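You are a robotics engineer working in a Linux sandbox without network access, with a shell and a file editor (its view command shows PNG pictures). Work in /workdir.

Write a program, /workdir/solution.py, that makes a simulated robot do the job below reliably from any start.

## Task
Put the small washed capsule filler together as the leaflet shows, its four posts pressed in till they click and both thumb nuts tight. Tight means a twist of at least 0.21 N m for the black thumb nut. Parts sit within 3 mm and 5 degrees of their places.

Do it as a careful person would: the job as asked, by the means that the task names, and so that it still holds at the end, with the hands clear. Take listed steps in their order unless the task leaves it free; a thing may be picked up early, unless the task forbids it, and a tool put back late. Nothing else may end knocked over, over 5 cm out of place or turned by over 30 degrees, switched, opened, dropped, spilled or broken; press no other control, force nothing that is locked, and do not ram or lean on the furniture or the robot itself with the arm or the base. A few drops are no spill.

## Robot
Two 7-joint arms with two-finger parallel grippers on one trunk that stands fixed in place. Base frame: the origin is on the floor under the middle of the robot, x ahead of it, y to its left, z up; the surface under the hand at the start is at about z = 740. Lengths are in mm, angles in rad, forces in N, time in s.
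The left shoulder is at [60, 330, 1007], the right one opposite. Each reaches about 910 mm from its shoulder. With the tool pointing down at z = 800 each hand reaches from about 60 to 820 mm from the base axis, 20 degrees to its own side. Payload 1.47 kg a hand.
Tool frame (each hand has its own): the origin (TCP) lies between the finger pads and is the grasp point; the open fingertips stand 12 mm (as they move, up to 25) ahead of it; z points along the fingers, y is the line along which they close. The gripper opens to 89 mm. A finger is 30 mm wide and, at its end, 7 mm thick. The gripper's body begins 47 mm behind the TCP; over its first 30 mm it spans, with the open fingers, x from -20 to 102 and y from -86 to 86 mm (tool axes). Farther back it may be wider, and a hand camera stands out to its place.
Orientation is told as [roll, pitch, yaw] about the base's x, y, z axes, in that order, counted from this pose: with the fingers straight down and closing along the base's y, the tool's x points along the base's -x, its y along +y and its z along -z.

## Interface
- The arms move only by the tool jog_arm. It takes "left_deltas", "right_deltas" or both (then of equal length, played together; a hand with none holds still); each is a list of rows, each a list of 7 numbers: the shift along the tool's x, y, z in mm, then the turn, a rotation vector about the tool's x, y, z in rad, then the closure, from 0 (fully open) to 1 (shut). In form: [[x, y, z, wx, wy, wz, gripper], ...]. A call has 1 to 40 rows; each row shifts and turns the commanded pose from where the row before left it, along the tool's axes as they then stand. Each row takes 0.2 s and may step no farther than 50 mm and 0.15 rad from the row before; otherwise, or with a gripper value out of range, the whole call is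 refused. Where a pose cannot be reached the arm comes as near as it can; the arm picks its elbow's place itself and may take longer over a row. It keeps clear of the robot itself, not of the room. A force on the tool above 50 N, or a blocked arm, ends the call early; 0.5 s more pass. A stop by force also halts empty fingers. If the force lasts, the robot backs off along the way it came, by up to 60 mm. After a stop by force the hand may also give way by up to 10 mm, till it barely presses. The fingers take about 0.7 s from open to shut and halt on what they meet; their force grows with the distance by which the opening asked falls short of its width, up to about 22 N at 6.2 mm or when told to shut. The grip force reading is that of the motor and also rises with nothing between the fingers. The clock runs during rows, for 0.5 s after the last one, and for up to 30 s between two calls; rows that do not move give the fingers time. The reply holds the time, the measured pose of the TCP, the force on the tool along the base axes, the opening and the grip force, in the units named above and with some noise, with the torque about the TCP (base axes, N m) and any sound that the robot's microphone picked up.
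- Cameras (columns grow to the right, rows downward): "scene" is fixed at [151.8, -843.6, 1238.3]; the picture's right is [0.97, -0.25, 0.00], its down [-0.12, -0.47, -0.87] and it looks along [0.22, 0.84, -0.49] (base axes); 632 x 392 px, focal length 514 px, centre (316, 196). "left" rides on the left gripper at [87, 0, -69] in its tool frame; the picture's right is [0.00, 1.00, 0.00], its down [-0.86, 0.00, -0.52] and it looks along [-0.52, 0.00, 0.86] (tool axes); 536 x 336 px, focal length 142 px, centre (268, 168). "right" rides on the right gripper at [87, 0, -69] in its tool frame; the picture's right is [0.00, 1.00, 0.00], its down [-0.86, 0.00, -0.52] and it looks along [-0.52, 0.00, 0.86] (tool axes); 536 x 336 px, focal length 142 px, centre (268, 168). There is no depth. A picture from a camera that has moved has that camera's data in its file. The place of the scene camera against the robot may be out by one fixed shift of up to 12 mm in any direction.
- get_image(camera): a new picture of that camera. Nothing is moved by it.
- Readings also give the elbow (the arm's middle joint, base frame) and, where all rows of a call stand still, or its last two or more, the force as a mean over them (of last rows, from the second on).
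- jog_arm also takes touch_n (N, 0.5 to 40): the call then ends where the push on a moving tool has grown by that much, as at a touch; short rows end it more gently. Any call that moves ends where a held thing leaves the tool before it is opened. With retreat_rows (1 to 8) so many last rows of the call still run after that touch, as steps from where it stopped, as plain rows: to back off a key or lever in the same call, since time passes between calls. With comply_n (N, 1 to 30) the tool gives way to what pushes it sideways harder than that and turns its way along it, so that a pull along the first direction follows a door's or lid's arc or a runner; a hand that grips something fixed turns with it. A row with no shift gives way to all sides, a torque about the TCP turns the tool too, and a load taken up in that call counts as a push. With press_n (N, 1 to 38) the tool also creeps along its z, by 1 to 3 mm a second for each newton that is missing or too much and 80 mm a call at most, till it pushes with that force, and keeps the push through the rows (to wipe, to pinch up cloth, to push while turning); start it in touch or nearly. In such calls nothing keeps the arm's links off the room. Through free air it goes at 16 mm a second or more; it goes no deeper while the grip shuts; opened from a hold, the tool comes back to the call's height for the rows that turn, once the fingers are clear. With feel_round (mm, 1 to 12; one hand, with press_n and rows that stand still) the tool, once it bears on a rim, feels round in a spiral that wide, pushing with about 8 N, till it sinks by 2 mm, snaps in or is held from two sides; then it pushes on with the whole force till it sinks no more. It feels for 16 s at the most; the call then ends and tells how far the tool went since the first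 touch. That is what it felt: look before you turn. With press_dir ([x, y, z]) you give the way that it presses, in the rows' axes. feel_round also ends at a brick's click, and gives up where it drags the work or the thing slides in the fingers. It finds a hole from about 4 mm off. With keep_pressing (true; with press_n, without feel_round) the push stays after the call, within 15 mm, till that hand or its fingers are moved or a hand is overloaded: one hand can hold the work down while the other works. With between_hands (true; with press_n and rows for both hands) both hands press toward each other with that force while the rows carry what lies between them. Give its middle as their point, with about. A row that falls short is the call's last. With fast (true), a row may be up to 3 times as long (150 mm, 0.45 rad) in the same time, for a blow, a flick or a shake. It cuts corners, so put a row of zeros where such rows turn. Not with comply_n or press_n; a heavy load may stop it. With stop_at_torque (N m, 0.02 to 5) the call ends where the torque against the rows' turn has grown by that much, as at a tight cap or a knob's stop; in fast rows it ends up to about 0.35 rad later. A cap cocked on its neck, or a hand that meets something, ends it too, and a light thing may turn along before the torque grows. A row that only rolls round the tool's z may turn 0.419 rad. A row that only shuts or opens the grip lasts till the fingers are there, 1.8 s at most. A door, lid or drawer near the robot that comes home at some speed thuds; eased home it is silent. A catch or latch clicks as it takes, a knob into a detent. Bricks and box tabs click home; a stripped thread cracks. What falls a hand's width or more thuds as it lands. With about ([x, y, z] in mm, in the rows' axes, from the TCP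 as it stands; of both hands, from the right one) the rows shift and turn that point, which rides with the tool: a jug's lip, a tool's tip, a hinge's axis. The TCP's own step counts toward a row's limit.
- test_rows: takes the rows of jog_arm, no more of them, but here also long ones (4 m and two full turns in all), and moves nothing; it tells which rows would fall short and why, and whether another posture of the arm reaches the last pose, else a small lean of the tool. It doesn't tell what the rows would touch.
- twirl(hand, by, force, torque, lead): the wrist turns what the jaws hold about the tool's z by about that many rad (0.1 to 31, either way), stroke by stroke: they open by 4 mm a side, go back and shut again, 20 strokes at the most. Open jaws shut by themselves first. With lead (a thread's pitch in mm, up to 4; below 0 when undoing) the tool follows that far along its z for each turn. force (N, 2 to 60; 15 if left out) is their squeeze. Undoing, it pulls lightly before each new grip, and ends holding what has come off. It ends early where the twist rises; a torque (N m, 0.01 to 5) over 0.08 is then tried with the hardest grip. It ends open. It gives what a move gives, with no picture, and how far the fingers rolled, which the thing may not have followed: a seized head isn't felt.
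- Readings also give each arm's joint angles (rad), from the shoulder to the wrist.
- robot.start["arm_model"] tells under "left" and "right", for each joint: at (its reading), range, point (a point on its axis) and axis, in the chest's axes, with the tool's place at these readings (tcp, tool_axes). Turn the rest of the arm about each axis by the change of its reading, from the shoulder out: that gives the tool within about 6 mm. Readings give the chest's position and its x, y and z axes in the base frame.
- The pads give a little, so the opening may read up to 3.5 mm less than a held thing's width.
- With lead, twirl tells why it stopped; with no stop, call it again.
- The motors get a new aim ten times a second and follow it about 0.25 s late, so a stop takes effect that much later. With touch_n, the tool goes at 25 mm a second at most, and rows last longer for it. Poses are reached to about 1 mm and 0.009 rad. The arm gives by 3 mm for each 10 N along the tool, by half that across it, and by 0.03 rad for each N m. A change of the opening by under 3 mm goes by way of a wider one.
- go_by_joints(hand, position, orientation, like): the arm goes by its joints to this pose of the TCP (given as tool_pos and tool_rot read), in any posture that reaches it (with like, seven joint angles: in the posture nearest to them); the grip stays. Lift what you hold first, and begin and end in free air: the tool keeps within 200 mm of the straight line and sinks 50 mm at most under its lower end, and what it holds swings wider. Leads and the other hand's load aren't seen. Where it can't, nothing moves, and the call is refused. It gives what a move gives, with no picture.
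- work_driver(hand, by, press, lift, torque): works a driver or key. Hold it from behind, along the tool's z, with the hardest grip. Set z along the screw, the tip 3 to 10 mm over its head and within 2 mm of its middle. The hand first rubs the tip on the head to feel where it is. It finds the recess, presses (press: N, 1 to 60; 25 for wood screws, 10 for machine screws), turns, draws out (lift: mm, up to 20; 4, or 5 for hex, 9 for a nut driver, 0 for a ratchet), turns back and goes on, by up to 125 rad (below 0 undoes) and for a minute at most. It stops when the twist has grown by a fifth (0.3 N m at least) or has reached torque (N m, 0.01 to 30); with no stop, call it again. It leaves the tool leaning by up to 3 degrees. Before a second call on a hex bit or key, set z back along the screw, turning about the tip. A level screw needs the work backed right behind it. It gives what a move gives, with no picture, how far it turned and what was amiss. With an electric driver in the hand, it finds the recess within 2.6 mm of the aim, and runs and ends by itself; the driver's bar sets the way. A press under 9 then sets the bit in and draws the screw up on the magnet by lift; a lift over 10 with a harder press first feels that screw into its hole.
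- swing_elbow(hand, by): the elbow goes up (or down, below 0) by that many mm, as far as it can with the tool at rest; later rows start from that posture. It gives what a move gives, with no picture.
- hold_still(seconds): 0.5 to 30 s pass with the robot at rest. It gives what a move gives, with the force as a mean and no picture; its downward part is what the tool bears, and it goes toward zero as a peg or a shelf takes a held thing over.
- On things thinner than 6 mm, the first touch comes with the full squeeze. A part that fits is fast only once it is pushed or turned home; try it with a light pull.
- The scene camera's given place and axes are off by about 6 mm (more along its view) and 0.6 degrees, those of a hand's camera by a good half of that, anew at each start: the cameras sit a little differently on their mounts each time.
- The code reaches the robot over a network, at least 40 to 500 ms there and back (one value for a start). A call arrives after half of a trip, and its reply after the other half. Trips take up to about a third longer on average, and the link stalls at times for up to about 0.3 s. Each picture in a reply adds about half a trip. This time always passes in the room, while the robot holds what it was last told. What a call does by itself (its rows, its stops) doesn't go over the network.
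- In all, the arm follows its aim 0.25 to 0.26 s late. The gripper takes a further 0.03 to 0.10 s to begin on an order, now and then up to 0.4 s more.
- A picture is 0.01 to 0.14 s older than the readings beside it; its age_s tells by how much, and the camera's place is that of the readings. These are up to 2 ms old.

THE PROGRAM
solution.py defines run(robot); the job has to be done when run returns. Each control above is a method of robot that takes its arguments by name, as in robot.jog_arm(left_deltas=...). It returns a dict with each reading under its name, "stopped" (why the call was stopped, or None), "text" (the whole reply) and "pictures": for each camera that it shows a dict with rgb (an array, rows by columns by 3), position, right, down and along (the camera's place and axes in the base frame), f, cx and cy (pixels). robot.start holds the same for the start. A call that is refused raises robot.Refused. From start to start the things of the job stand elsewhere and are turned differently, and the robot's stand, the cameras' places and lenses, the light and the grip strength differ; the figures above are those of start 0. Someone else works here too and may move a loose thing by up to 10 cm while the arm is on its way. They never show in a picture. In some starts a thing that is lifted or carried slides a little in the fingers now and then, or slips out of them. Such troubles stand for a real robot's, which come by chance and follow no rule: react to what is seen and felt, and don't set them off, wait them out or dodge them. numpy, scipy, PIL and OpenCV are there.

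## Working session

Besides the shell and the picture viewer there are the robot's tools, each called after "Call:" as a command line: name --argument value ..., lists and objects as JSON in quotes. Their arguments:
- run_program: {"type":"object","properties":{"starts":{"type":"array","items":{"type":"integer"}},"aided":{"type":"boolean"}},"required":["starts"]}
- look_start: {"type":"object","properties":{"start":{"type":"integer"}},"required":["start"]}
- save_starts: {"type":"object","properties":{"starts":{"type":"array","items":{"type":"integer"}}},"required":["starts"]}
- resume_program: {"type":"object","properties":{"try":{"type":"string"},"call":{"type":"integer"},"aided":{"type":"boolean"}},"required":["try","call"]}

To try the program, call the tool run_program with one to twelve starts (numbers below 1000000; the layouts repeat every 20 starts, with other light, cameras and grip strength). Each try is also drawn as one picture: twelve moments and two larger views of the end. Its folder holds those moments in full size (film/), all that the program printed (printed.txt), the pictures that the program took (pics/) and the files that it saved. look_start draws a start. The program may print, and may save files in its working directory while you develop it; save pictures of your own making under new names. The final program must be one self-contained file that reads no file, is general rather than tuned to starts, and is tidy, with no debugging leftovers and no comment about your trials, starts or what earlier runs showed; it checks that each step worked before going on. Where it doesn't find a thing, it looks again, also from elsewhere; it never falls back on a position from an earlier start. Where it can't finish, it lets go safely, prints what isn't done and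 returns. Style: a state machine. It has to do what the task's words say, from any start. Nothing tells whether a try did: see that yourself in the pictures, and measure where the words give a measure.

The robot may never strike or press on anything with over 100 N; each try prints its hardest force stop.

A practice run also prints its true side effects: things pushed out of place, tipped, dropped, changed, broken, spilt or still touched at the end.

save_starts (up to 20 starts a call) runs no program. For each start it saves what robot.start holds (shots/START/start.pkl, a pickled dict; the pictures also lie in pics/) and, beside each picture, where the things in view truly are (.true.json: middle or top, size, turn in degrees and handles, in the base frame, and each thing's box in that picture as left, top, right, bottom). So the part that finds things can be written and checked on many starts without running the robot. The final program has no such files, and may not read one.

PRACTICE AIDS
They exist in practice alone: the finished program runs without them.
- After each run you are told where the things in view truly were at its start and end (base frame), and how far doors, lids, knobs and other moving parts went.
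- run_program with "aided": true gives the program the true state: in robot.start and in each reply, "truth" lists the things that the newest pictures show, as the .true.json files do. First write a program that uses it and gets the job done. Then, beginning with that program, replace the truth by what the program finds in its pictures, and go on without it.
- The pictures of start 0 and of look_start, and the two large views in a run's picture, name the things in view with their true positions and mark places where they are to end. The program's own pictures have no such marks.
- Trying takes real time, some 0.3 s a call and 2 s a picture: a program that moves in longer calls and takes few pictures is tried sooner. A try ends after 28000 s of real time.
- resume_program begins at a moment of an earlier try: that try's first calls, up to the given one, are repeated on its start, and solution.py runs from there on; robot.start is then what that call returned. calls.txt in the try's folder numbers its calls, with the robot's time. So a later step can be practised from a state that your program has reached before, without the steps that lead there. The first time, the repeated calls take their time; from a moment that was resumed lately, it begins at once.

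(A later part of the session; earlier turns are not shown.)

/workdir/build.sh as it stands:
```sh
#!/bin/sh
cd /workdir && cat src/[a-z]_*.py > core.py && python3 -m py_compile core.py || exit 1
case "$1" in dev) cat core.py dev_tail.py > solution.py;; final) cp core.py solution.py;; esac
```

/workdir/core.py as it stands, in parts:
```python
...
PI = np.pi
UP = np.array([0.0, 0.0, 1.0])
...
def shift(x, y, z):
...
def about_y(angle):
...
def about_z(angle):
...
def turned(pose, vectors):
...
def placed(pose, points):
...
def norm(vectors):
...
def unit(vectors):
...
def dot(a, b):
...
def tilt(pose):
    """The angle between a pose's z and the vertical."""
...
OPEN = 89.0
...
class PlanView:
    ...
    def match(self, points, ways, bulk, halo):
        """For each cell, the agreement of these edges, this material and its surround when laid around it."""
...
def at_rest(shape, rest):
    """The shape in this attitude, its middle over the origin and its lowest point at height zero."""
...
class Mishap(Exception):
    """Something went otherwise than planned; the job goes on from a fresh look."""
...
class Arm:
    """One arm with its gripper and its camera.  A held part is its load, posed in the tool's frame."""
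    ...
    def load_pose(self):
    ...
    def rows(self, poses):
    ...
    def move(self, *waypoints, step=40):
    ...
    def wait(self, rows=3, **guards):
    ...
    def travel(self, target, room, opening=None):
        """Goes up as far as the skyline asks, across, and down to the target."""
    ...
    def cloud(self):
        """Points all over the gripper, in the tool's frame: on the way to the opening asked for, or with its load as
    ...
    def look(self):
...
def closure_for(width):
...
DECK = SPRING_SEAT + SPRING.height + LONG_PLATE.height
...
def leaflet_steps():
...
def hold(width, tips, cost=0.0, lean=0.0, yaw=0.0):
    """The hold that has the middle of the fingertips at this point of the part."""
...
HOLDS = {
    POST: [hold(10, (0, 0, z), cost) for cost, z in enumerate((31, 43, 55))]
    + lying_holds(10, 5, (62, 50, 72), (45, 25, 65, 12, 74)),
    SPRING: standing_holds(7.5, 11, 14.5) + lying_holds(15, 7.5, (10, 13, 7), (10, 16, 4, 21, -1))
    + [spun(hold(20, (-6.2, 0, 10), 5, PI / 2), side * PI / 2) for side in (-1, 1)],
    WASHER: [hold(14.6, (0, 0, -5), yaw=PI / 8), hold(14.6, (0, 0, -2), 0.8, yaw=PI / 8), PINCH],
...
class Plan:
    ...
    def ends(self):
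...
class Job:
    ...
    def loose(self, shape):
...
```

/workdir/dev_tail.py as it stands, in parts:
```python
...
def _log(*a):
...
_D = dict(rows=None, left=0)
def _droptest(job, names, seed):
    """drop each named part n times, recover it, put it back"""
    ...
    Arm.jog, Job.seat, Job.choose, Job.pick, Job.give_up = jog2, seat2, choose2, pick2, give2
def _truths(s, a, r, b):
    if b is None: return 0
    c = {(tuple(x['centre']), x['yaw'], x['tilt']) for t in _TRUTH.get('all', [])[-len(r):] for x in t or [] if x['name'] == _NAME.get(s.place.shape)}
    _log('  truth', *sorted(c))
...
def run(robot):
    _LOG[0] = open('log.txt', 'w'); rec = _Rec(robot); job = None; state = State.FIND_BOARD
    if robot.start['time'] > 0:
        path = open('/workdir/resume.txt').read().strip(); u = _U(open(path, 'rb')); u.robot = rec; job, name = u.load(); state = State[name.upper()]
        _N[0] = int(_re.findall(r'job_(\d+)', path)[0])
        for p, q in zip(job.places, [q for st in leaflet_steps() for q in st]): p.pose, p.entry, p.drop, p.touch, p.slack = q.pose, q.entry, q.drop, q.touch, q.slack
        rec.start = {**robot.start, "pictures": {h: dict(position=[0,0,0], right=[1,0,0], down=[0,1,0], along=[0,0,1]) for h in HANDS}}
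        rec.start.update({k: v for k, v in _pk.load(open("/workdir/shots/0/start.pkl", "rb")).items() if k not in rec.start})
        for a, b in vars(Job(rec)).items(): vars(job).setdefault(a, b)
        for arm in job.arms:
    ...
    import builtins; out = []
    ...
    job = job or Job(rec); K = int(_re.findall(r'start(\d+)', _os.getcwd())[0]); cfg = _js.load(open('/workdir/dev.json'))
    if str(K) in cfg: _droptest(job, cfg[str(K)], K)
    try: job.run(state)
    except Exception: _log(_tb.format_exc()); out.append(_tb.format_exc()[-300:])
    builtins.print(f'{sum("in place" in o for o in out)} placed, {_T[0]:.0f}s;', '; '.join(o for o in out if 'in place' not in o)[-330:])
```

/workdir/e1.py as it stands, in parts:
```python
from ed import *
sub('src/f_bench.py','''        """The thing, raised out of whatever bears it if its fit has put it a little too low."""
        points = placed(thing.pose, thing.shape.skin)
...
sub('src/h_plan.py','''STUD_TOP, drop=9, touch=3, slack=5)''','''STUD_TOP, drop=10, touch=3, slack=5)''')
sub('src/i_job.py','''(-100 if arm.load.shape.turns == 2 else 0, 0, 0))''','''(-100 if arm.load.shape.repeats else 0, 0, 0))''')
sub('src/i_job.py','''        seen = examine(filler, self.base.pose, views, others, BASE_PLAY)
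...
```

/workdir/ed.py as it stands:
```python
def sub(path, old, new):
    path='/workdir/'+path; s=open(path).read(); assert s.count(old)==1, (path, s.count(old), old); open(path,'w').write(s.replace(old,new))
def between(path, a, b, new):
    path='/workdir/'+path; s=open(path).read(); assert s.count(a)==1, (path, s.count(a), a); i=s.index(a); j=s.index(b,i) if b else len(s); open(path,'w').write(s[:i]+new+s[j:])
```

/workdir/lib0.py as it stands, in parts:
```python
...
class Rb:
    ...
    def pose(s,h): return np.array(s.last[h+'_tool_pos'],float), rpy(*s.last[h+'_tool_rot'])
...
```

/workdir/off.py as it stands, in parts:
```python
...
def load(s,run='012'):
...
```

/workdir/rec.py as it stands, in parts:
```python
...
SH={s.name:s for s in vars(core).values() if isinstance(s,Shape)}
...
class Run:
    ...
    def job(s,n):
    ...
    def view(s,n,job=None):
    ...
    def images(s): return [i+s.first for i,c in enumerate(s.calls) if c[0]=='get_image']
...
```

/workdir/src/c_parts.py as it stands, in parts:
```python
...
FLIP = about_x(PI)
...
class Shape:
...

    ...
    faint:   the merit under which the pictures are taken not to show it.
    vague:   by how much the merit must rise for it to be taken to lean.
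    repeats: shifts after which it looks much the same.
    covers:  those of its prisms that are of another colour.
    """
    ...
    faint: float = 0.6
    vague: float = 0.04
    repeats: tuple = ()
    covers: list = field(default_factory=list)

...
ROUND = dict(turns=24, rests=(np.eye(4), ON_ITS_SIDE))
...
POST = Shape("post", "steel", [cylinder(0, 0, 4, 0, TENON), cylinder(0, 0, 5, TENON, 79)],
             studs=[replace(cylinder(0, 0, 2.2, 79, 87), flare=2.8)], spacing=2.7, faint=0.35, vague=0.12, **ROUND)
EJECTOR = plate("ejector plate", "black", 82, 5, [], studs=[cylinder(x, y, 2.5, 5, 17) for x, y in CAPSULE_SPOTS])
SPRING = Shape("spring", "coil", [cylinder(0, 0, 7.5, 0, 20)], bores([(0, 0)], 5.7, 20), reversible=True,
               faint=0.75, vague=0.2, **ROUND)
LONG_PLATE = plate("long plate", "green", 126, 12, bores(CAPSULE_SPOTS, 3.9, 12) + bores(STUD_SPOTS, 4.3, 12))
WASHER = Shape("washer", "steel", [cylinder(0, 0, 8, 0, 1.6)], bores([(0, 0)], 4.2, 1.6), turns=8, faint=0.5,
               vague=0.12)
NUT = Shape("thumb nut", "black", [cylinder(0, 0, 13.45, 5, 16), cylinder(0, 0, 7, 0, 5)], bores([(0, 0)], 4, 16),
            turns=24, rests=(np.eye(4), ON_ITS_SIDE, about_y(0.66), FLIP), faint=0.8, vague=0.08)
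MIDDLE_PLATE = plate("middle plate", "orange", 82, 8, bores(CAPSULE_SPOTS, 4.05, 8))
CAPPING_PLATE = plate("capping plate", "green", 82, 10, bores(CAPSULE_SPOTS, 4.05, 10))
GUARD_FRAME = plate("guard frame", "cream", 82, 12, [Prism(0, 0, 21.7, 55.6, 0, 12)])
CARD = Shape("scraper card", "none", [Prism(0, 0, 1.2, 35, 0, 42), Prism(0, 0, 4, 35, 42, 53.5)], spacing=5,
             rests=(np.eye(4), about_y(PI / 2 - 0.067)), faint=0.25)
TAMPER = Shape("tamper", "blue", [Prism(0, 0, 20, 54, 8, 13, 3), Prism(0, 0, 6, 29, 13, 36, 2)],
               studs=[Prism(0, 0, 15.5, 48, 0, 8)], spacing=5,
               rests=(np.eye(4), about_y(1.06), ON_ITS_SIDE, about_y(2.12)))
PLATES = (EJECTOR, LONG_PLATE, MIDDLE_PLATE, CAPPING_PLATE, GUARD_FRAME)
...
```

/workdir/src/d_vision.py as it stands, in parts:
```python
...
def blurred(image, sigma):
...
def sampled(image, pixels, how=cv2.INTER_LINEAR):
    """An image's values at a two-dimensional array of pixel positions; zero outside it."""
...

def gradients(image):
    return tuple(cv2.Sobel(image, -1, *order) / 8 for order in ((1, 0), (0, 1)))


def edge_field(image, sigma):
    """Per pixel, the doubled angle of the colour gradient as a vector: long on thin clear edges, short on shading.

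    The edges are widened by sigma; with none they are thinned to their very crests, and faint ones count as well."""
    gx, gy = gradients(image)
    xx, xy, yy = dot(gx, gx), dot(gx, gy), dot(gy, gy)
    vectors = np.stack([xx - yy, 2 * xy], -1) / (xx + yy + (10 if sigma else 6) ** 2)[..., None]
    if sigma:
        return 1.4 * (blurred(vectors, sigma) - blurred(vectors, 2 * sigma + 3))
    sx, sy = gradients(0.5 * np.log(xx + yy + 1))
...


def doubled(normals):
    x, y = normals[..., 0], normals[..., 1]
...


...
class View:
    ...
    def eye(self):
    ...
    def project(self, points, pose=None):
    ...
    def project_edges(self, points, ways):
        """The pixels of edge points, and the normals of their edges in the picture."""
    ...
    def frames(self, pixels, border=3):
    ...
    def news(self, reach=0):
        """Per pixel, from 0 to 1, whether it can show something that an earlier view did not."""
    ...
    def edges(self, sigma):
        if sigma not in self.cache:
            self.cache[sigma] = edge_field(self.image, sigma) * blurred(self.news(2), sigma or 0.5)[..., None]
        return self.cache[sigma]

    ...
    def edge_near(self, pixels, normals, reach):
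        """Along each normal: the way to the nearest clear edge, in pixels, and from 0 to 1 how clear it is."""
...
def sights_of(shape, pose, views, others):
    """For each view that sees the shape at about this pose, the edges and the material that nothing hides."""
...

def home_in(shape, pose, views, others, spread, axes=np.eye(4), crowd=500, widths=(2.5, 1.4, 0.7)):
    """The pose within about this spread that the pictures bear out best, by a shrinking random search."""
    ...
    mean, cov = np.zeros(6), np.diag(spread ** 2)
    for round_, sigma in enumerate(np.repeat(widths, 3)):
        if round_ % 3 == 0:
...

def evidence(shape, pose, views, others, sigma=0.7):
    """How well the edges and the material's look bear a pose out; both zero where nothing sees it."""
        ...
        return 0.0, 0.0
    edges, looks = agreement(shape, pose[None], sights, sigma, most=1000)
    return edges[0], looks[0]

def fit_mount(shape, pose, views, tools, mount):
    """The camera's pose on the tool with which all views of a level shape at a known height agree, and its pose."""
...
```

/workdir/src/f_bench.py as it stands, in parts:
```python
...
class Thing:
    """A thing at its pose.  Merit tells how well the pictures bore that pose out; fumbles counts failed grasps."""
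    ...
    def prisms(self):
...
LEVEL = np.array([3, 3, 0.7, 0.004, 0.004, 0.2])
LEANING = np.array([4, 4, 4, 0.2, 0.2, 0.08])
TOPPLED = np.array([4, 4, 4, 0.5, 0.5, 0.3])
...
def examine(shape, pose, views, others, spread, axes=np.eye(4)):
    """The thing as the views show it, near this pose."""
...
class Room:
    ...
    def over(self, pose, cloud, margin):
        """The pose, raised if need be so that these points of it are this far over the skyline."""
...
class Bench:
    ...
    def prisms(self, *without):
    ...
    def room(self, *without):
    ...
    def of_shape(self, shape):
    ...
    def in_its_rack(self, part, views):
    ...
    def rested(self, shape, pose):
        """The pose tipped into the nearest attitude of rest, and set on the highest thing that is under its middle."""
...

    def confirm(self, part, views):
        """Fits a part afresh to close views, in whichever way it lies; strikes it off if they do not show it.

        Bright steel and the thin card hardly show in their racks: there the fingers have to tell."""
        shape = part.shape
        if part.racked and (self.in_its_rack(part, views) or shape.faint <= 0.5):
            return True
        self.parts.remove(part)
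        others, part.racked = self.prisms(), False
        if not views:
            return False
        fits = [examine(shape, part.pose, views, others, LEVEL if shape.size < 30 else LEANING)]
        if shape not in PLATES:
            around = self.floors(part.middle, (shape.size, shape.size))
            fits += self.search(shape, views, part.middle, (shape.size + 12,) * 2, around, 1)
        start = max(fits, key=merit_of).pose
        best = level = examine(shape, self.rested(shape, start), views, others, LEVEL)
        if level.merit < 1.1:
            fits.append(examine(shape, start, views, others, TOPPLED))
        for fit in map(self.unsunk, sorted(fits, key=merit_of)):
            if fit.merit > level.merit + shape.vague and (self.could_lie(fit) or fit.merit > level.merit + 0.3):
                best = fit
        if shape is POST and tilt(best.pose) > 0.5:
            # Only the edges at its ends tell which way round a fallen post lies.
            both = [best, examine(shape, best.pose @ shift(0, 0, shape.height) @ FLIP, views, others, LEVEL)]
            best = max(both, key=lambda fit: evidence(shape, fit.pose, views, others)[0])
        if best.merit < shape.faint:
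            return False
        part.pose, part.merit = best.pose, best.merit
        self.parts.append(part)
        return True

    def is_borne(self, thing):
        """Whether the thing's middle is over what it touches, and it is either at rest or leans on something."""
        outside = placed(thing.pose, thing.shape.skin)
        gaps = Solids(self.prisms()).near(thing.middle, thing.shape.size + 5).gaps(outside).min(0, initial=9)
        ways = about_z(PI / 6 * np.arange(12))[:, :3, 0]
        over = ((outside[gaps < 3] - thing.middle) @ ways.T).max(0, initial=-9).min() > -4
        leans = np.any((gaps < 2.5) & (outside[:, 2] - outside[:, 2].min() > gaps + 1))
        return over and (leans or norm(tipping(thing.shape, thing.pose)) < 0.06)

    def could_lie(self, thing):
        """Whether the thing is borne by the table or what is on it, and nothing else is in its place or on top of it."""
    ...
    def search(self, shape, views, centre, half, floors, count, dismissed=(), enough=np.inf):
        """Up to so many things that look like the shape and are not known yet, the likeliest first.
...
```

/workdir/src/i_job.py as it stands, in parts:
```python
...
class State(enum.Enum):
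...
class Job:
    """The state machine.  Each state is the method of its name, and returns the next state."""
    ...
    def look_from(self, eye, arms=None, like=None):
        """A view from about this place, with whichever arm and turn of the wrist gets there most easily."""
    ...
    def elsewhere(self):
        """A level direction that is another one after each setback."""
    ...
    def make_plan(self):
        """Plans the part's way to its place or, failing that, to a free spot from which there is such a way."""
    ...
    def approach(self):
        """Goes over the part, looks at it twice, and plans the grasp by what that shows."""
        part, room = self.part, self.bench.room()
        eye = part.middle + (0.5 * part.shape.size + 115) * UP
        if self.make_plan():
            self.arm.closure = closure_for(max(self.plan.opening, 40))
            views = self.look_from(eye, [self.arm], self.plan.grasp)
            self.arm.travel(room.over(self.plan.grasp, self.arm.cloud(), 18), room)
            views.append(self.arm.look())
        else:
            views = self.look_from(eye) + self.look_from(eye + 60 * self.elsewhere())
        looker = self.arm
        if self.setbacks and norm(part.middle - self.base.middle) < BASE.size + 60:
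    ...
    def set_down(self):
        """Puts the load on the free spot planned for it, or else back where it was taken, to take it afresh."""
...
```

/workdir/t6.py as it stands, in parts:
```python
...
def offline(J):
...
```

View /workdir/v/a.png

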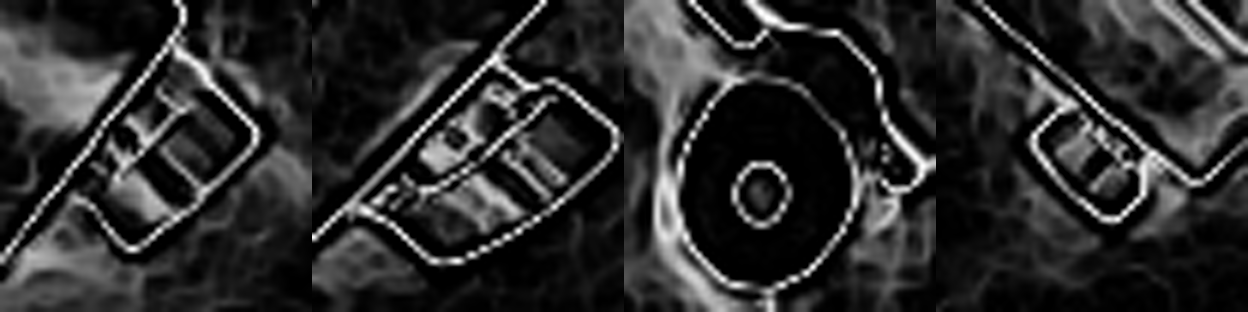

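```bash
cd /workdir; cat > a_.py <<'E'
from ed import *
between('src/d_vision.py','def gradients(image):','def doubled(normals):','''def edge_field(image, sigma):
    """Per pixel, the doubled angle of the colour gradient as a vector: long on thin clear edges, short on shading."""
    gx, gy = (cv2.Sobel(image, -1, *order) / 8 for order in ((1, 0), (0, 1)))
    xx, xy, yy = dot(gx, gx), dot(gx, gy), dot(gy, gy)
    vectors = np.stack([xx - yy, 2 * xy], -1) / (xx + yy + 10 ** 2)[..., None]
    return 1.4 * (blurred(vectors, sigma) - blurred(vectors, 2 * sigma + 3))


''')
sub('src/d_vision.py','''blurred(self.news(2), sigma or 0.5)[..., None]''','''blurred(self.news(2), sigma)[..., None]''')
sub('src/d_vision.py','''axes=np.eye(4), crowd=500, widths=(2.5, 1.4, 0.7)):''','''axes=np.eye(4), crowd=500):''')
sub('src/d_vision.py','''enumerate(np.repeat(widths, 3)):''','''enumerate(np.repeat((2.5, 1.4, 0.7), 3)):''')
sub('src/d_vision.py','''def evidence(shape, pose, views, others, sigma=0.7):''','''def evidence(shape, pose, views, others):''')
sub('src/d_vision.py','''sights, sigma, most=1000)''','''sights, 0.7, most=1000)''')
sub('src/d_vision.py','''def fit_mount(''','''def snugness(shape, pose, views, others):
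    """The share of the shape's edges that have a clear edge of their own direction within a pixel."""
    shares, weights = [0.0], [1e-9]
    for sight in sights_of(shape, pose, views, others):
        pixels, normals = sight.view.project_edges(placed(pose, sight.points), turned(pose, sight.ways))
        way, clear = sight.view.edge_near(pixels, normals, 1.5)
        shown = unit(sampled(sight.view.edges(0.7), (pixels + way[:, None] * normals)[None])[0])
        shares.append(np.mean(clear * np.maximum(dot(shown, doubled(normals)), 0) ** 2 * np.exp(-(way / 0.7) ** 2)))
        weights.append(len(pixels) / norm(sight.view.eye - pose[:3, 3]))
    return np.average(shares, weights=weights)


def fit_mount(''')
between('src/f_bench.py','    def confirm(self, part, views):','    def is_borne(','''    def confirm(self, part, views):
        """Fits a part afresh to close views, in whichever way it lies; strikes it off if they do not show it.

        Bright steel and the thin card hardly show in their racks: there the fingers have to tell."""
        if part.racked and (self.in_its_rack(part, views) or part.shape.faint <= 0.5):
            return True
        self.parts.remove(part)
        part.racked = False
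        seen = self.closely(part, views) if views else None
        if seen is None or seen.merit < part.shape.faint:
            return False
        part.pose, part.merit = seen.pose, seen.merit
        self.parts.append(part)
        return True

    def closely(self, part, views):
        """How a part lies that is about at its pose: at rest, unless it fits clearly better leaning on something."""
        shape, others = part.shape, self.prisms()

        def fit(pose, spread):
            return examine(shape, pose, views, others, spread)

        @functools.lru_cache(maxsize=None)
        def score(thing):
            return thing.merit + shape.crisp * snugness(shape, thing.pose, views, others)

        fits = [fit(part.pose, LEVEL if shape.size < 30 else LEANING)]
        if shape not in PLATES:
            floors = self.floors(part.middle, (shape.size, shape.size))
            fits += self.search(shape, views, part.middle, (shape.size + 12,) * 2, floors, 1)
        likeliest = max(fits, key=score)
        level = fit(self.rested(shape, likeliest.pose), LEVEL)
        if level.merit < 1.1 or shape.crisp:
            fits.append(fit(likeliest.pose, TOPPLED))
        if shape.size < 20 and shape.crisp and max(score(seen) - seen.merit for seen in fits) < 0.5 * shape.crisp:
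            fits += [fit(shift(*likeliest.middle) @ about_z(yaw) @ about_y(lean) @ shift(*-shape.middle), TOPPLED / 2)
                     for lean in (0.5, 1.1) for yaw in np.arange(6) * PI / 3]
        ahead = [seen for seen in map(self.unsunk, fits)
                 if score(seen) > score(level) + (shape.vague if self.could_lie(seen) else 0.3 + 0.1 * shape.crisp)]
        best = max([level] + ahead, key=score)
        if shape is POST and tilt(best.pose) > 0.5:
            # Only the edges at its ends tell which way round a fallen post lies.
            both = [best, fit(best.pose @ shift(0, 0, shape.height) @ FLIP, LEVEL)]
            best = max(both, key=lambda seen: score(seen) - evidence(shape, seen.pose, views, others)[1])
        return best

''')
sub('src/c_parts.py','''    vague:   by how much the merit must rise for it to be taken to lean.
''','''    crisp:   how much the exact fit of its edges counts, beside the merit, in telling how it lies.
    vague:   by how much these must rise for it to be taken to lean.
''')
sub('src/c_parts.py','''    vague: float = 0.04
''','''    crisp: float = 2.0
    vague: float = 0.08
''')
sub('src/c_parts.py','faint=0.75, vague=0.2, **ROUND','faint=0.75, crisp=0, vague=0.2, **ROUND')
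sub('src/c_parts.py','faint=0.8, vague=0.08)','faint=0.8)')
E
python3 a_.py; ./build.sh dev; cat > t10.py <<'E'
# re-run the recorded confirms: t10.py run names...
from rec import *
import time
core.Arm.tangled=False
NM={SPRING:'coil spring',NUT:'black thumb nut',TAMPER:'small blue tamper',GUARD_FRAME:'small guard frame',EJECTOR:'ejector plate',POST:'guide post',WASHER:'steel washer',CARD:'white scraper card',MIDDLE_PLATE:'small middle plate',CAPPING_PLATE:'small capping plate',LONG_PLATE:'long hole plate'}
only=sys.argv[1].split(',')
for name in sys.argv[2:]:
    R=Run(name); last=None
    for l in R.log:
        m=re.match(r'\[(\d+) \d+s\] (APPROACH|SEARCH|SURVEY)',l)
        if m: last=int(m[1]) if m[2]=='APPROACH' else None
        m=re.match(r'\[(\d+) \d+s\] +confirm (\w+) ([a-z ]+) m([-\d.]+) \[([^]]*)\] yaw\S+ tilt(\S+)',l)
        if not m or last is None or not any(m[3].startswith(o) for o in only): continue
        n=int(m[1]); J=R.job(last); c=np.array(m[5].split(),float); sh=SH[m[3]]
        if not J.loose(sh): continue
        part=min(J.loose(sh),key=lambda p:norm(p.middle-c))
        if part.racked: continue
        vs=[R.view(k,J) for k in R.images() if last<k<=n]; t0=time.time()
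        ok=J.bench.confirm(part,vs+J.retaken)
        ts=[x for v in vs for x in v.truth or [] if x['name']==NM[sh] and norm(part.middle-x['centre'])<25]
        tr=f"err{part.middle-ts[0]['centre']} tt{ts[0]['tilt']} olderr{c-ts[0]['centre']}" if ts else f'vs old {part.middle-c}'
        o=J.bench.prisms(part)
        print(name[4:],n,sh.name[:5],len(vs),ok,m[2],f'm{part.merit:.2f}/{m[4]} s{snugness(sh,part.pose,vs,o):.2f} tilt{np.degrees(tilt(part.pose)):.0f}/{m[6]}',tr,f'{time.time()-t0:.0f}s',flush=True)
E
export OMP_NUM_THREADS=1; (python3 t10.py thumb,washer,tamper,guard,ejec,long 029_start0 029_start3 029_start7 029_start11 029_start9 > /tmp/o1 2>&1 &  python3 t10.py post,thumb,washer,tamper 028_start1001 028_start1003 028_start1007 028_start1008 028_start1010 028_start1012 >/tmp/o2 2>&1; wait); cat /tmp/o1 /tmp/o2
```

```text
start0 205 eject 2 True True m1.31/1.29 s0.55 tilt0/0.2 err[-0.18  0.34  0.09] tt0 olderr[-0.18  0.34  0.09] 2s
start0 464 thumb 2 True True m1.26/0.93 s0.66 tilt0/0.0 vs old [0.02 0.4  0.44] 3s
start0 493 thumb 2 True True m1.06/1.00 s0.68 tilt0/0.1 vs old [0.18 0.09 0.51] 3s
start0 777 guard 2 True True m1.36/1.36 s0.82 tilt5/4.9 err[-0.42 -0.33  1.02] tt5 olderr[-0.42 -0.33  1.01] 2s
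start3 470 thumb 2 True True m1.21/1.24 s0.63 tilt0/0.1 vs old [0.01 0.14 0.24] 5s
start3 498 thumb 2 False True m1.12/0.89 s0.59 tilt0/0.1 vs old [-0.42  0.89  1.41] 5s
start7 466 washe 2 True True m1.17/1.18 s0.72 tilt0/0.0 err[0.04 1.04 1.42] tt0 olderr[0.03 1.03 1.34] 3s
start7 486 washe 2 True True m1.00/1.00 s0.72 tilt0/0.1 err[ 0.08 -0.22 -0.87] tt0 olderr[ 0.11 -0.2  -0.88] 1s
start7 557 thumb 2 True True m1.35/1.16 s0.73 tilt0/0.0 vs old [ 0.03 -0.06  0.37] 5s
start7 584 thumb 2 True True m1.00/1.10 s0.49 tilt24/14.7 vs old [-0.09  0.28 -0.91] 9s
start7 945 tampe 2 True True m0.69/0.69 s0.35 tilt9/0.4 err[ 0.96 -0.72  0.24] tt7 olderr[-0.1  -0.94 -1.31] 15s
start11 503 thumb 2 True True m1.39/1.23 s0.53 tilt27/28.6 vs old [-0.23 -0.06 -1.8 ] 7s
start11 533 thumb 2 True True m1.27/1.27 s0.63 tilt0/0.1 vs old [-0.04  0.2   0.46] 5s
start11 800 guard 2 True True m1.56/1.56 s0.88 tilt0/0.1 err[ 0.04 -0.63  0.59] tt0 olderr[ 0.04 -0.63  0.59] 2s
start9 387 long  2 True True m1.12/1.16 s0.44 tilt2/2.0 err[-0.72  0.31 -0.24] tt4 olderr[-0.73  0.27 -0.05] 4s
start9 413 long  2 True True m1.11/1.11 s0.42 tilt2/1.8 err[ 0.4   0.29 -0.13] tt4 olderr[ 0.39  0.3  -0.02] 3s
start9 505 thumb 2 True True m1.31/1.29 s0.55 tilt0/0.0 vs old [0.08 0.22 0.44] 3s
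start9 585 thumb 2 True False m1.36/0.90 s0.55 tilt0/0.0 vs old [-0.62 -0.14  1.2 ] 4s
start1001 122 post 2 True True m0.60/0.67 s0.26 tilt90/87.5 err[ 0.44 -0.31 -1.05] tt90 olderr[ 0.2  -0.53 -1.43] 15s
start1001 151 post 2 True True m0.56/0.56 s0.31 tilt90/87.8 err[ 0.53 -0.5  -0.87] tt90 olderr[ 0.79 -0.27 -1.87] 16s
start1001 167 post 2 True True m0.57/0.53 s0.31 tilt90/87.9 err[ 0.58 -0.1  -0.46] tt90 olderr[ 2.22 -0.29 -1.06] 17s
start1007 140 post 2 True True m0.52/0.43 s0.34 tilt90/89.1 err[-0.02  0.62 -0.76] tt90 olderr[-0.14 -0.62 -2.43] 18s
start1007 146 post 2 True True m0.56/0.47 s0.24 tilt90/89.0 err[ 0.25  0.07 -1.3 ] tt90 olderr[ 0.04 -0.15 -2.75] 15s
start1008 169 thumb 2 True True m1.39/1.32 s0.53 tilt0/0.0 vs old [-0.18 -0.01  0.45] 3s
start1008 202 thumb 2 True True m1.11/1.09 s0.32 tilt40/0.0 vs old [ 0.52 -1.61  2.27] 18s
start1012 133 post 2 True True m0.54/0.78 s0.41 tilt5/5.0 err[0.47 0.34 2.74] tt5 olderr[ 0.44  0.39 -0.25] 11s
start1012 190 post 2 True True m0.68/0.70 s0.44 tilt2/4.5 err[ 0.6  -1.14 -0.08] tt0 olderr[ 0.85  2.37 -0.51] 5s
```

```bash
cd /workdir; cat > a_.py <<'E'
from ed import *
sub('src/f_bench.py','''        return best

    def is_borne''','''        return replace(best, merit=(best.merit + score(best) - 0.3 * shape.crisp) / 2)

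    def is_borne''')
sub('src/i_job.py','''        if self.make_plan():
            self.arm.closure = closure_for(max(self.plan.opening, 40))
            views = self.look_from(eye, [self.arm], self.plan.grasp)
            self.arm.travel(room.over(self.plan.grasp, self.arm.cloud(), 18), room)
            views.append(self.arm.look())
        else:
            views = self.look_from(eye) + self.look_from(eye + 60 * self.elsewhere())
''','''        planned = self.make_plan()
        arms, like = ([self.arm], planned.grasp) if planned else (None, None)
        self.arm.closure = closure_for(max(planned.opening, 40) if planned else OPEN)
        views = self.look_from(eye, arms, like)
        if not part.racked:
            for aside in turned(about_z(2 * PI / 3 * np.arange(3)), 65 * self.elsewhere()):
                views += self.look_from(eye + aside, arms, like)
        if planned:
            self.arm.travel(room.over(planned.grasp, self.arm.cloud(), 18), room)
            views.append(self.arm.look())
''')
sub('src/i_job.py','''looks at it twice, and plans''','''looks at it from there and, if it is not racked, from all round, and plans''')
sub('src/i_job.py','''"""Goes over the part, looks at it from there and, if it is not racked, from all round, and plans the grasp by what that shows."""''','''"""Looks at the part from above and, unless it is racked, from all round; plans the grasp by what that shows."""''')
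sub('dev_tail.py','''def _truths(s, a, r, b):''','''def _inject(job, p, seed):
    """the whole job without tightening; each part is dropped once with chance p; a place that fails is skipped"""
    rng = np.random.default_rng(seed); done = set(); job.nuts_tight = True
    jog, seat, pick, give_up = Arm.jog, Job.seat, Job.pick, Job.give_up
    def slip(arm, rows):
        shape = arm.load.shape; wide = closure_for(min(arm.width + 12, 88)); _D['rows'] = None
        jog(arm, rows[:-2] + [r[:6] + [wide] for r in rows[-2:]] + [[0, 0, 0, 0, 0, 0, wide]] * 2)
        _log('DROP', shape.name, arm.load_pose[:3, 3]); arm.closure = 1.0; arm.wait(3); raise Mishap('not dropped')
    def jog2(arm, rows, **g):
        if arm.load and _D['rows'] is not None and not g and job.direct:
            if _D['rows'] < len(rows): slip(arm, rows[:_D['rows'] + 2])
            _D['rows'] -= len(rows)
        return jog(arm, rows, **g)
    def pick2(s):
        if s.place not in done and s.direct:
            done.add(s.place); _D['rows'] = int(rng.integers(2, 15)) if rng.random() < p * (1.6 if s.place.shape in (WASHER, CARD, TAMPER) else 1) else None
        return pick(s)
    def seat2(s):
        if _D['rows'] is None: return seat(s)
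        s.arm.move(shift(*rng.uniform(-20, 20, 2), 20) @ s.arm.pose) if _D.update(rows=None) is None else 0; slip(s.arm, [])
    def give2(s):
        print('GAVE UP ' + s.place.shape.name); _D['rows'] = None
        if s.arm.load: Job.set_down(s)
        s.steps = [[q for q in st if q is not s.place] for st in s.steps]; s.setbacks = s.misses = 0; s.lost_at = s.doubted = None; s.shunned, s.dismissed = [], []
        _D['left'] += 1
        return State.CHOOSE if _D['left'] < 3 else State.WITHDRAW
    Arm.jog, Job.seat, Job.pick, Job.give_up = jog2, seat2, pick2, give2
def _truths(s, a, r, b):''')
sub('dev_tail.py','''    if str(K) in cfg: _droptest(job, cfg[str(K)], K)
''','''    if str(K) in cfg: _droptest(job, cfg[str(K)], K)
    if 2000 <= K < 3000: _inject(job, cfg['p'], K)
''')
E
python3 a_.py; echo '{"p":0.25}' > dev.json; ./build.sh dev; cat > a_.py <<'E'
from rec import *
from t6 import offline
import time
core.Arm.tangled=False
def show(J):
    t=time.time(); p=J.make_plan()
    if p is None: print('  NONE',round(time.time()-t,1)); return
    print('  ',J.direct,p.arm.name,HOLDS[J.part.shape].index(p.hold),'cost',round(p.hold.cost,1),p.opening,p.release,'goal',p.goal[:3,3],p.goal[:3,2],'toolz',p.ends[:,:3,2].round(2).tolist(),round(time.time()-t,1)); return p
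R=Run('018_start19'); J=offline(R.job(120)); c=np.array([573,-365,752.]); B=J.bench
vs=[R.view(n,J) for n in R.images() if n<130]
vs=sorted([v for v in vs if v.frames(v.project(c),20)],key=lambda v:norm(v.eye-c))[:4]
for q in J.bench.of_shape(NUT): J.bench.parts.remove(q)
J.part=part=Thing(NUT,shift(573,-365,740)); J.bench.parts.append(part); J.place=leaflet_steps()[5][0]; J.shunned=[]
J.bench.parts.append(Thing(LONG_PLATE,J.base.pose@shift(0,0,DECK-12)))
for q,pl in zip(B.of_shape(POST),leaflet_steps()[0]): q.pose=J.base.pose@pl.pose
t=time.time(); print(J.bench.confirm(part,vs),part.merit,part.middle,part.pose[:3,2],np.degrees(tilt(part.pose)),time.time()-t)
p=show(J)
if p and not J.direct: part.pose=p.goal; show(J)
# other attitudes on a free spot
for sh,k in ((NUT,5),(TAMPER,10),(CARD,9),(SPRING,2),(POST,0)):
    for q in B.of_shape(sh): B.parts.remove(q)
    J.place=leaflet_steps()[k][0]
    if sh is TAMPER:
        for st in leaflet_steps()[6:9]: B.parts.append(Thing(st[0].shape,J.base.pose@st[0].pose))
    if sh is SPRING: B.parts=[q for q in B.parts if q.shape not in PLATES]
    for rest in sh.rests[1:]:
        for yaw in (0,2,4):
            J.part=part=Thing(sh,shift(420,-420,740)@about_z(yaw)@at_rest(sh,rest)); B.parts.append(part); print(sh.name,round(np.degrees(tilt(rest))),yaw)
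            p=show(J)
            if p and not J.direct: part.pose=p.goal; show(J)
            B.parts.remove(part)
E
python3 a_.py
```

```text
True 1.3025865763126716 [ 572.95 -364.84  753.04] [-0.12 -0.84  0.52] 58.60236817726144 13.267760992050171
   True right 3 cost 1.5 40.8 34.8 goal [ 494.74 -151.76  815.  ] [0. 0. 1.] toolz [[0.12, 0.84, -0.52], [0.0, -0.0, -1.0]] 0.2
thumb nut 90 0
   True right 53 cost 3.9 40.8 34.8 goal [ 494.74 -151.76  817.8 ] [0. 0. 1.] toolz [[-0.7, -0.0, -0.72], [0.62, 0.36, -0.7]] 0.4
thumb nut 90 2
   True right 41 cost 3.3 40.8 34.8 goal [ 494.74 -151.76  815.  ] [0. 0. 1.] toolz [[0.29, -0.63, -0.72], [-0.18, 0.69, -0.7]] 0.7
thumb nut 90 4
   True right 41 cost 3.3 40.8 34.8 goal [ 494.74 -151.76  815.  ] [0. 0. 1.] toolz [[0.46, 0.53, -0.72], [0.72, -0.0, -0.7]] 0.6
thumb nut 38 0
   True right 2 cost 1.0 40.8 34.8 goal [ 494.74 -151.76  815.  ] [0. 0. 1.] toolz [[-0.61, 0.0, -0.79], [-0.0, -0.0, -1.0]] 0.1
thumb nut 38 2
   True right 2 cost 1.0 40.8 34.8 goal [ 494.74 -151.76  815.  ] [0. 0. 1.] toolz [[0.26, -0.56, -0.79], [-0.0, 0.0, -1.0]] 0.2
thumb nut 38 4
   True right 2 cost 1.0 40.8 34.8 goal [ 494.74 -151.76  815.  ] [0. 0. 1.] toolz [[0.4, 0.46, -0.79], [0.0, -0.0, -1.0]] 0.1
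thumb nut 180 0
  NONE 4.7
thumb nut 180 2
  NONE 4.8
thumb nut 180 4
  NONE 5.0
tamper 61 0
   True right 9 cost 2.4 72 66 goal [494.86 -39.76 819.1 ] [0. 0. 1.] toolz [[-0.53, -0.0, -0.85], [0.48, -0.0, -0.88]] 0.1
tamper 61 2
   True right 10 cost 2.6 66 66 goal [494.86 -39.76 817.9 ] [0. 0. 1.] toolz [[0.22, -0.48, -0.85], [-0.48, 0.0, -0.88]] 0.1
tamper 61 4
   True right 6 cost 2.6 72 66 goal [494.86 -39.76 817.9 ] [0. 0. 1.] toolz [[0.35, 0.4, -0.85], [0.48, -0.0, -0.88]] 0.1
tamper 90 0
   False right 18 cost 2.9 72 66 goal [ 444.46 -414.7   740.  ] [0. 0. 1.] toolz [[-0.7, -0.0, -0.72], [-0.0, -0.72, -0.7]] 0.2
   True right 1 cost 0.6 26 20 goal [494.86 -39.76 816.7 ] [0. 0. 1.] toolz [[-0.0, 0.0, -1.0], [-0.0, -0.0, -1.0]] 0.2
tamper 90 2
   False right 20 cost 3.1 66 66 goal [ 433.35 -425.8   753.54] [0.62 0.62 0.49] toolz [[0.0, -0.0, -1.0], [0.35, 0.35, -0.87]] 0.8
   True right 9 cost 2.4 72 66 goal [494.86 -39.76 819.1 ] [0. 0. 1.] toolz [[-0.38, -0.38, -0.85], [0.48, -0.0, -0.88]] 0.1
tamper 90 4
   False right 20 cost 3.1 66 66 goal [ 433.35 -425.8   753.54] [0.62 0.62 0.49] toolz [[0.0, 0.0, -1.0], [0.35, 0.35, -0.87]] 0.7
   True right 9 cost 2.4 72 66 goal [494.86 -39.76 819.1 ] [0. 0. 1.] toolz [[-0.38, -0.38, -0.85], [0.48, -0.0, -0.88]] 0.1
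tamper 121 0
  NONE 0.9
tamper 121 2
  NONE 0.9
tamper 121 4
  NONE 0.9
scraper card 86 0
   True right 4 cost 1.5 84 78 goal [447.86 -39.7  769.7 ] [0. 0. 1.] toolz [[-0.66, -0.0, -0.75], [0.71, -0.0, -0.71]] 0.1
scraper card 86 2
  NONE 0.7
scraper card 86 4
  NONE 0.7
spring 90 0
   False right 17 cost 3.0 29 23 goal [ 434.46 -414.7   747.5 ] [1. 0. 0.] toolz [[-0.0, -0.0, -1.0], [-0.0, -0.0, -1.0]] 1.1
   True right 22 cost 1.5 29 23 goal [ 512.79 -109.78  792.7 ] [0. 0. 1.] toolz [[0.71, -0.0, -0.71], [-0.18, -0.68, -0.71]] 0.4
spring 90 2
   True right 22 cost 1.5 29 23 goal [ 512.79 -109.78  792.7 ] [0. 0. 1.] toolz [[0.29, -0.64, -0.71], [-0.5, 0.5, -0.71]] 0.2
spring 90 4
   True right 22 cost 1.5 29 23 goal [ 512.79 -109.78  792.7 ] [0. 0. 1.] toolz [[0.46, 0.54, -0.71], [0.18, -0.68, -0.71]] 0.2
post 90 0
   False right 6 cost 3.0 24 18 goal [ 363.7  -445.41  744.74] [0.71 0.71 0.  ] toolz [[-0.0, -0.0, -1.0], [0.0, -0.0, -1.0]] 0.6
   True right 11 cost 1.5 24 18 goal [ 512.79 -109.78  763.8 ] [0. 0. 1.] toolz [[-0.5, -0.5, -0.71], [0.35, 0.61, -0.71]] 0.0
post 90 2
   True right 11 cost 1.5 24 18 goal [ 512.79 -109.78  758.2 ] [0. 0. 1.] toolz [[0.29, -0.64, -0.71], [-0.35, 0.61, -0.71]] 0.0
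post 90 4
   True right 11 cost 1.5 24 18 goal [ 512.79 -109.78  758.2 ] [0. 0. 1.] toolz [[0.46, 0.54, -0.71], [0.5, -0.5, -0.71]] 0.0
```

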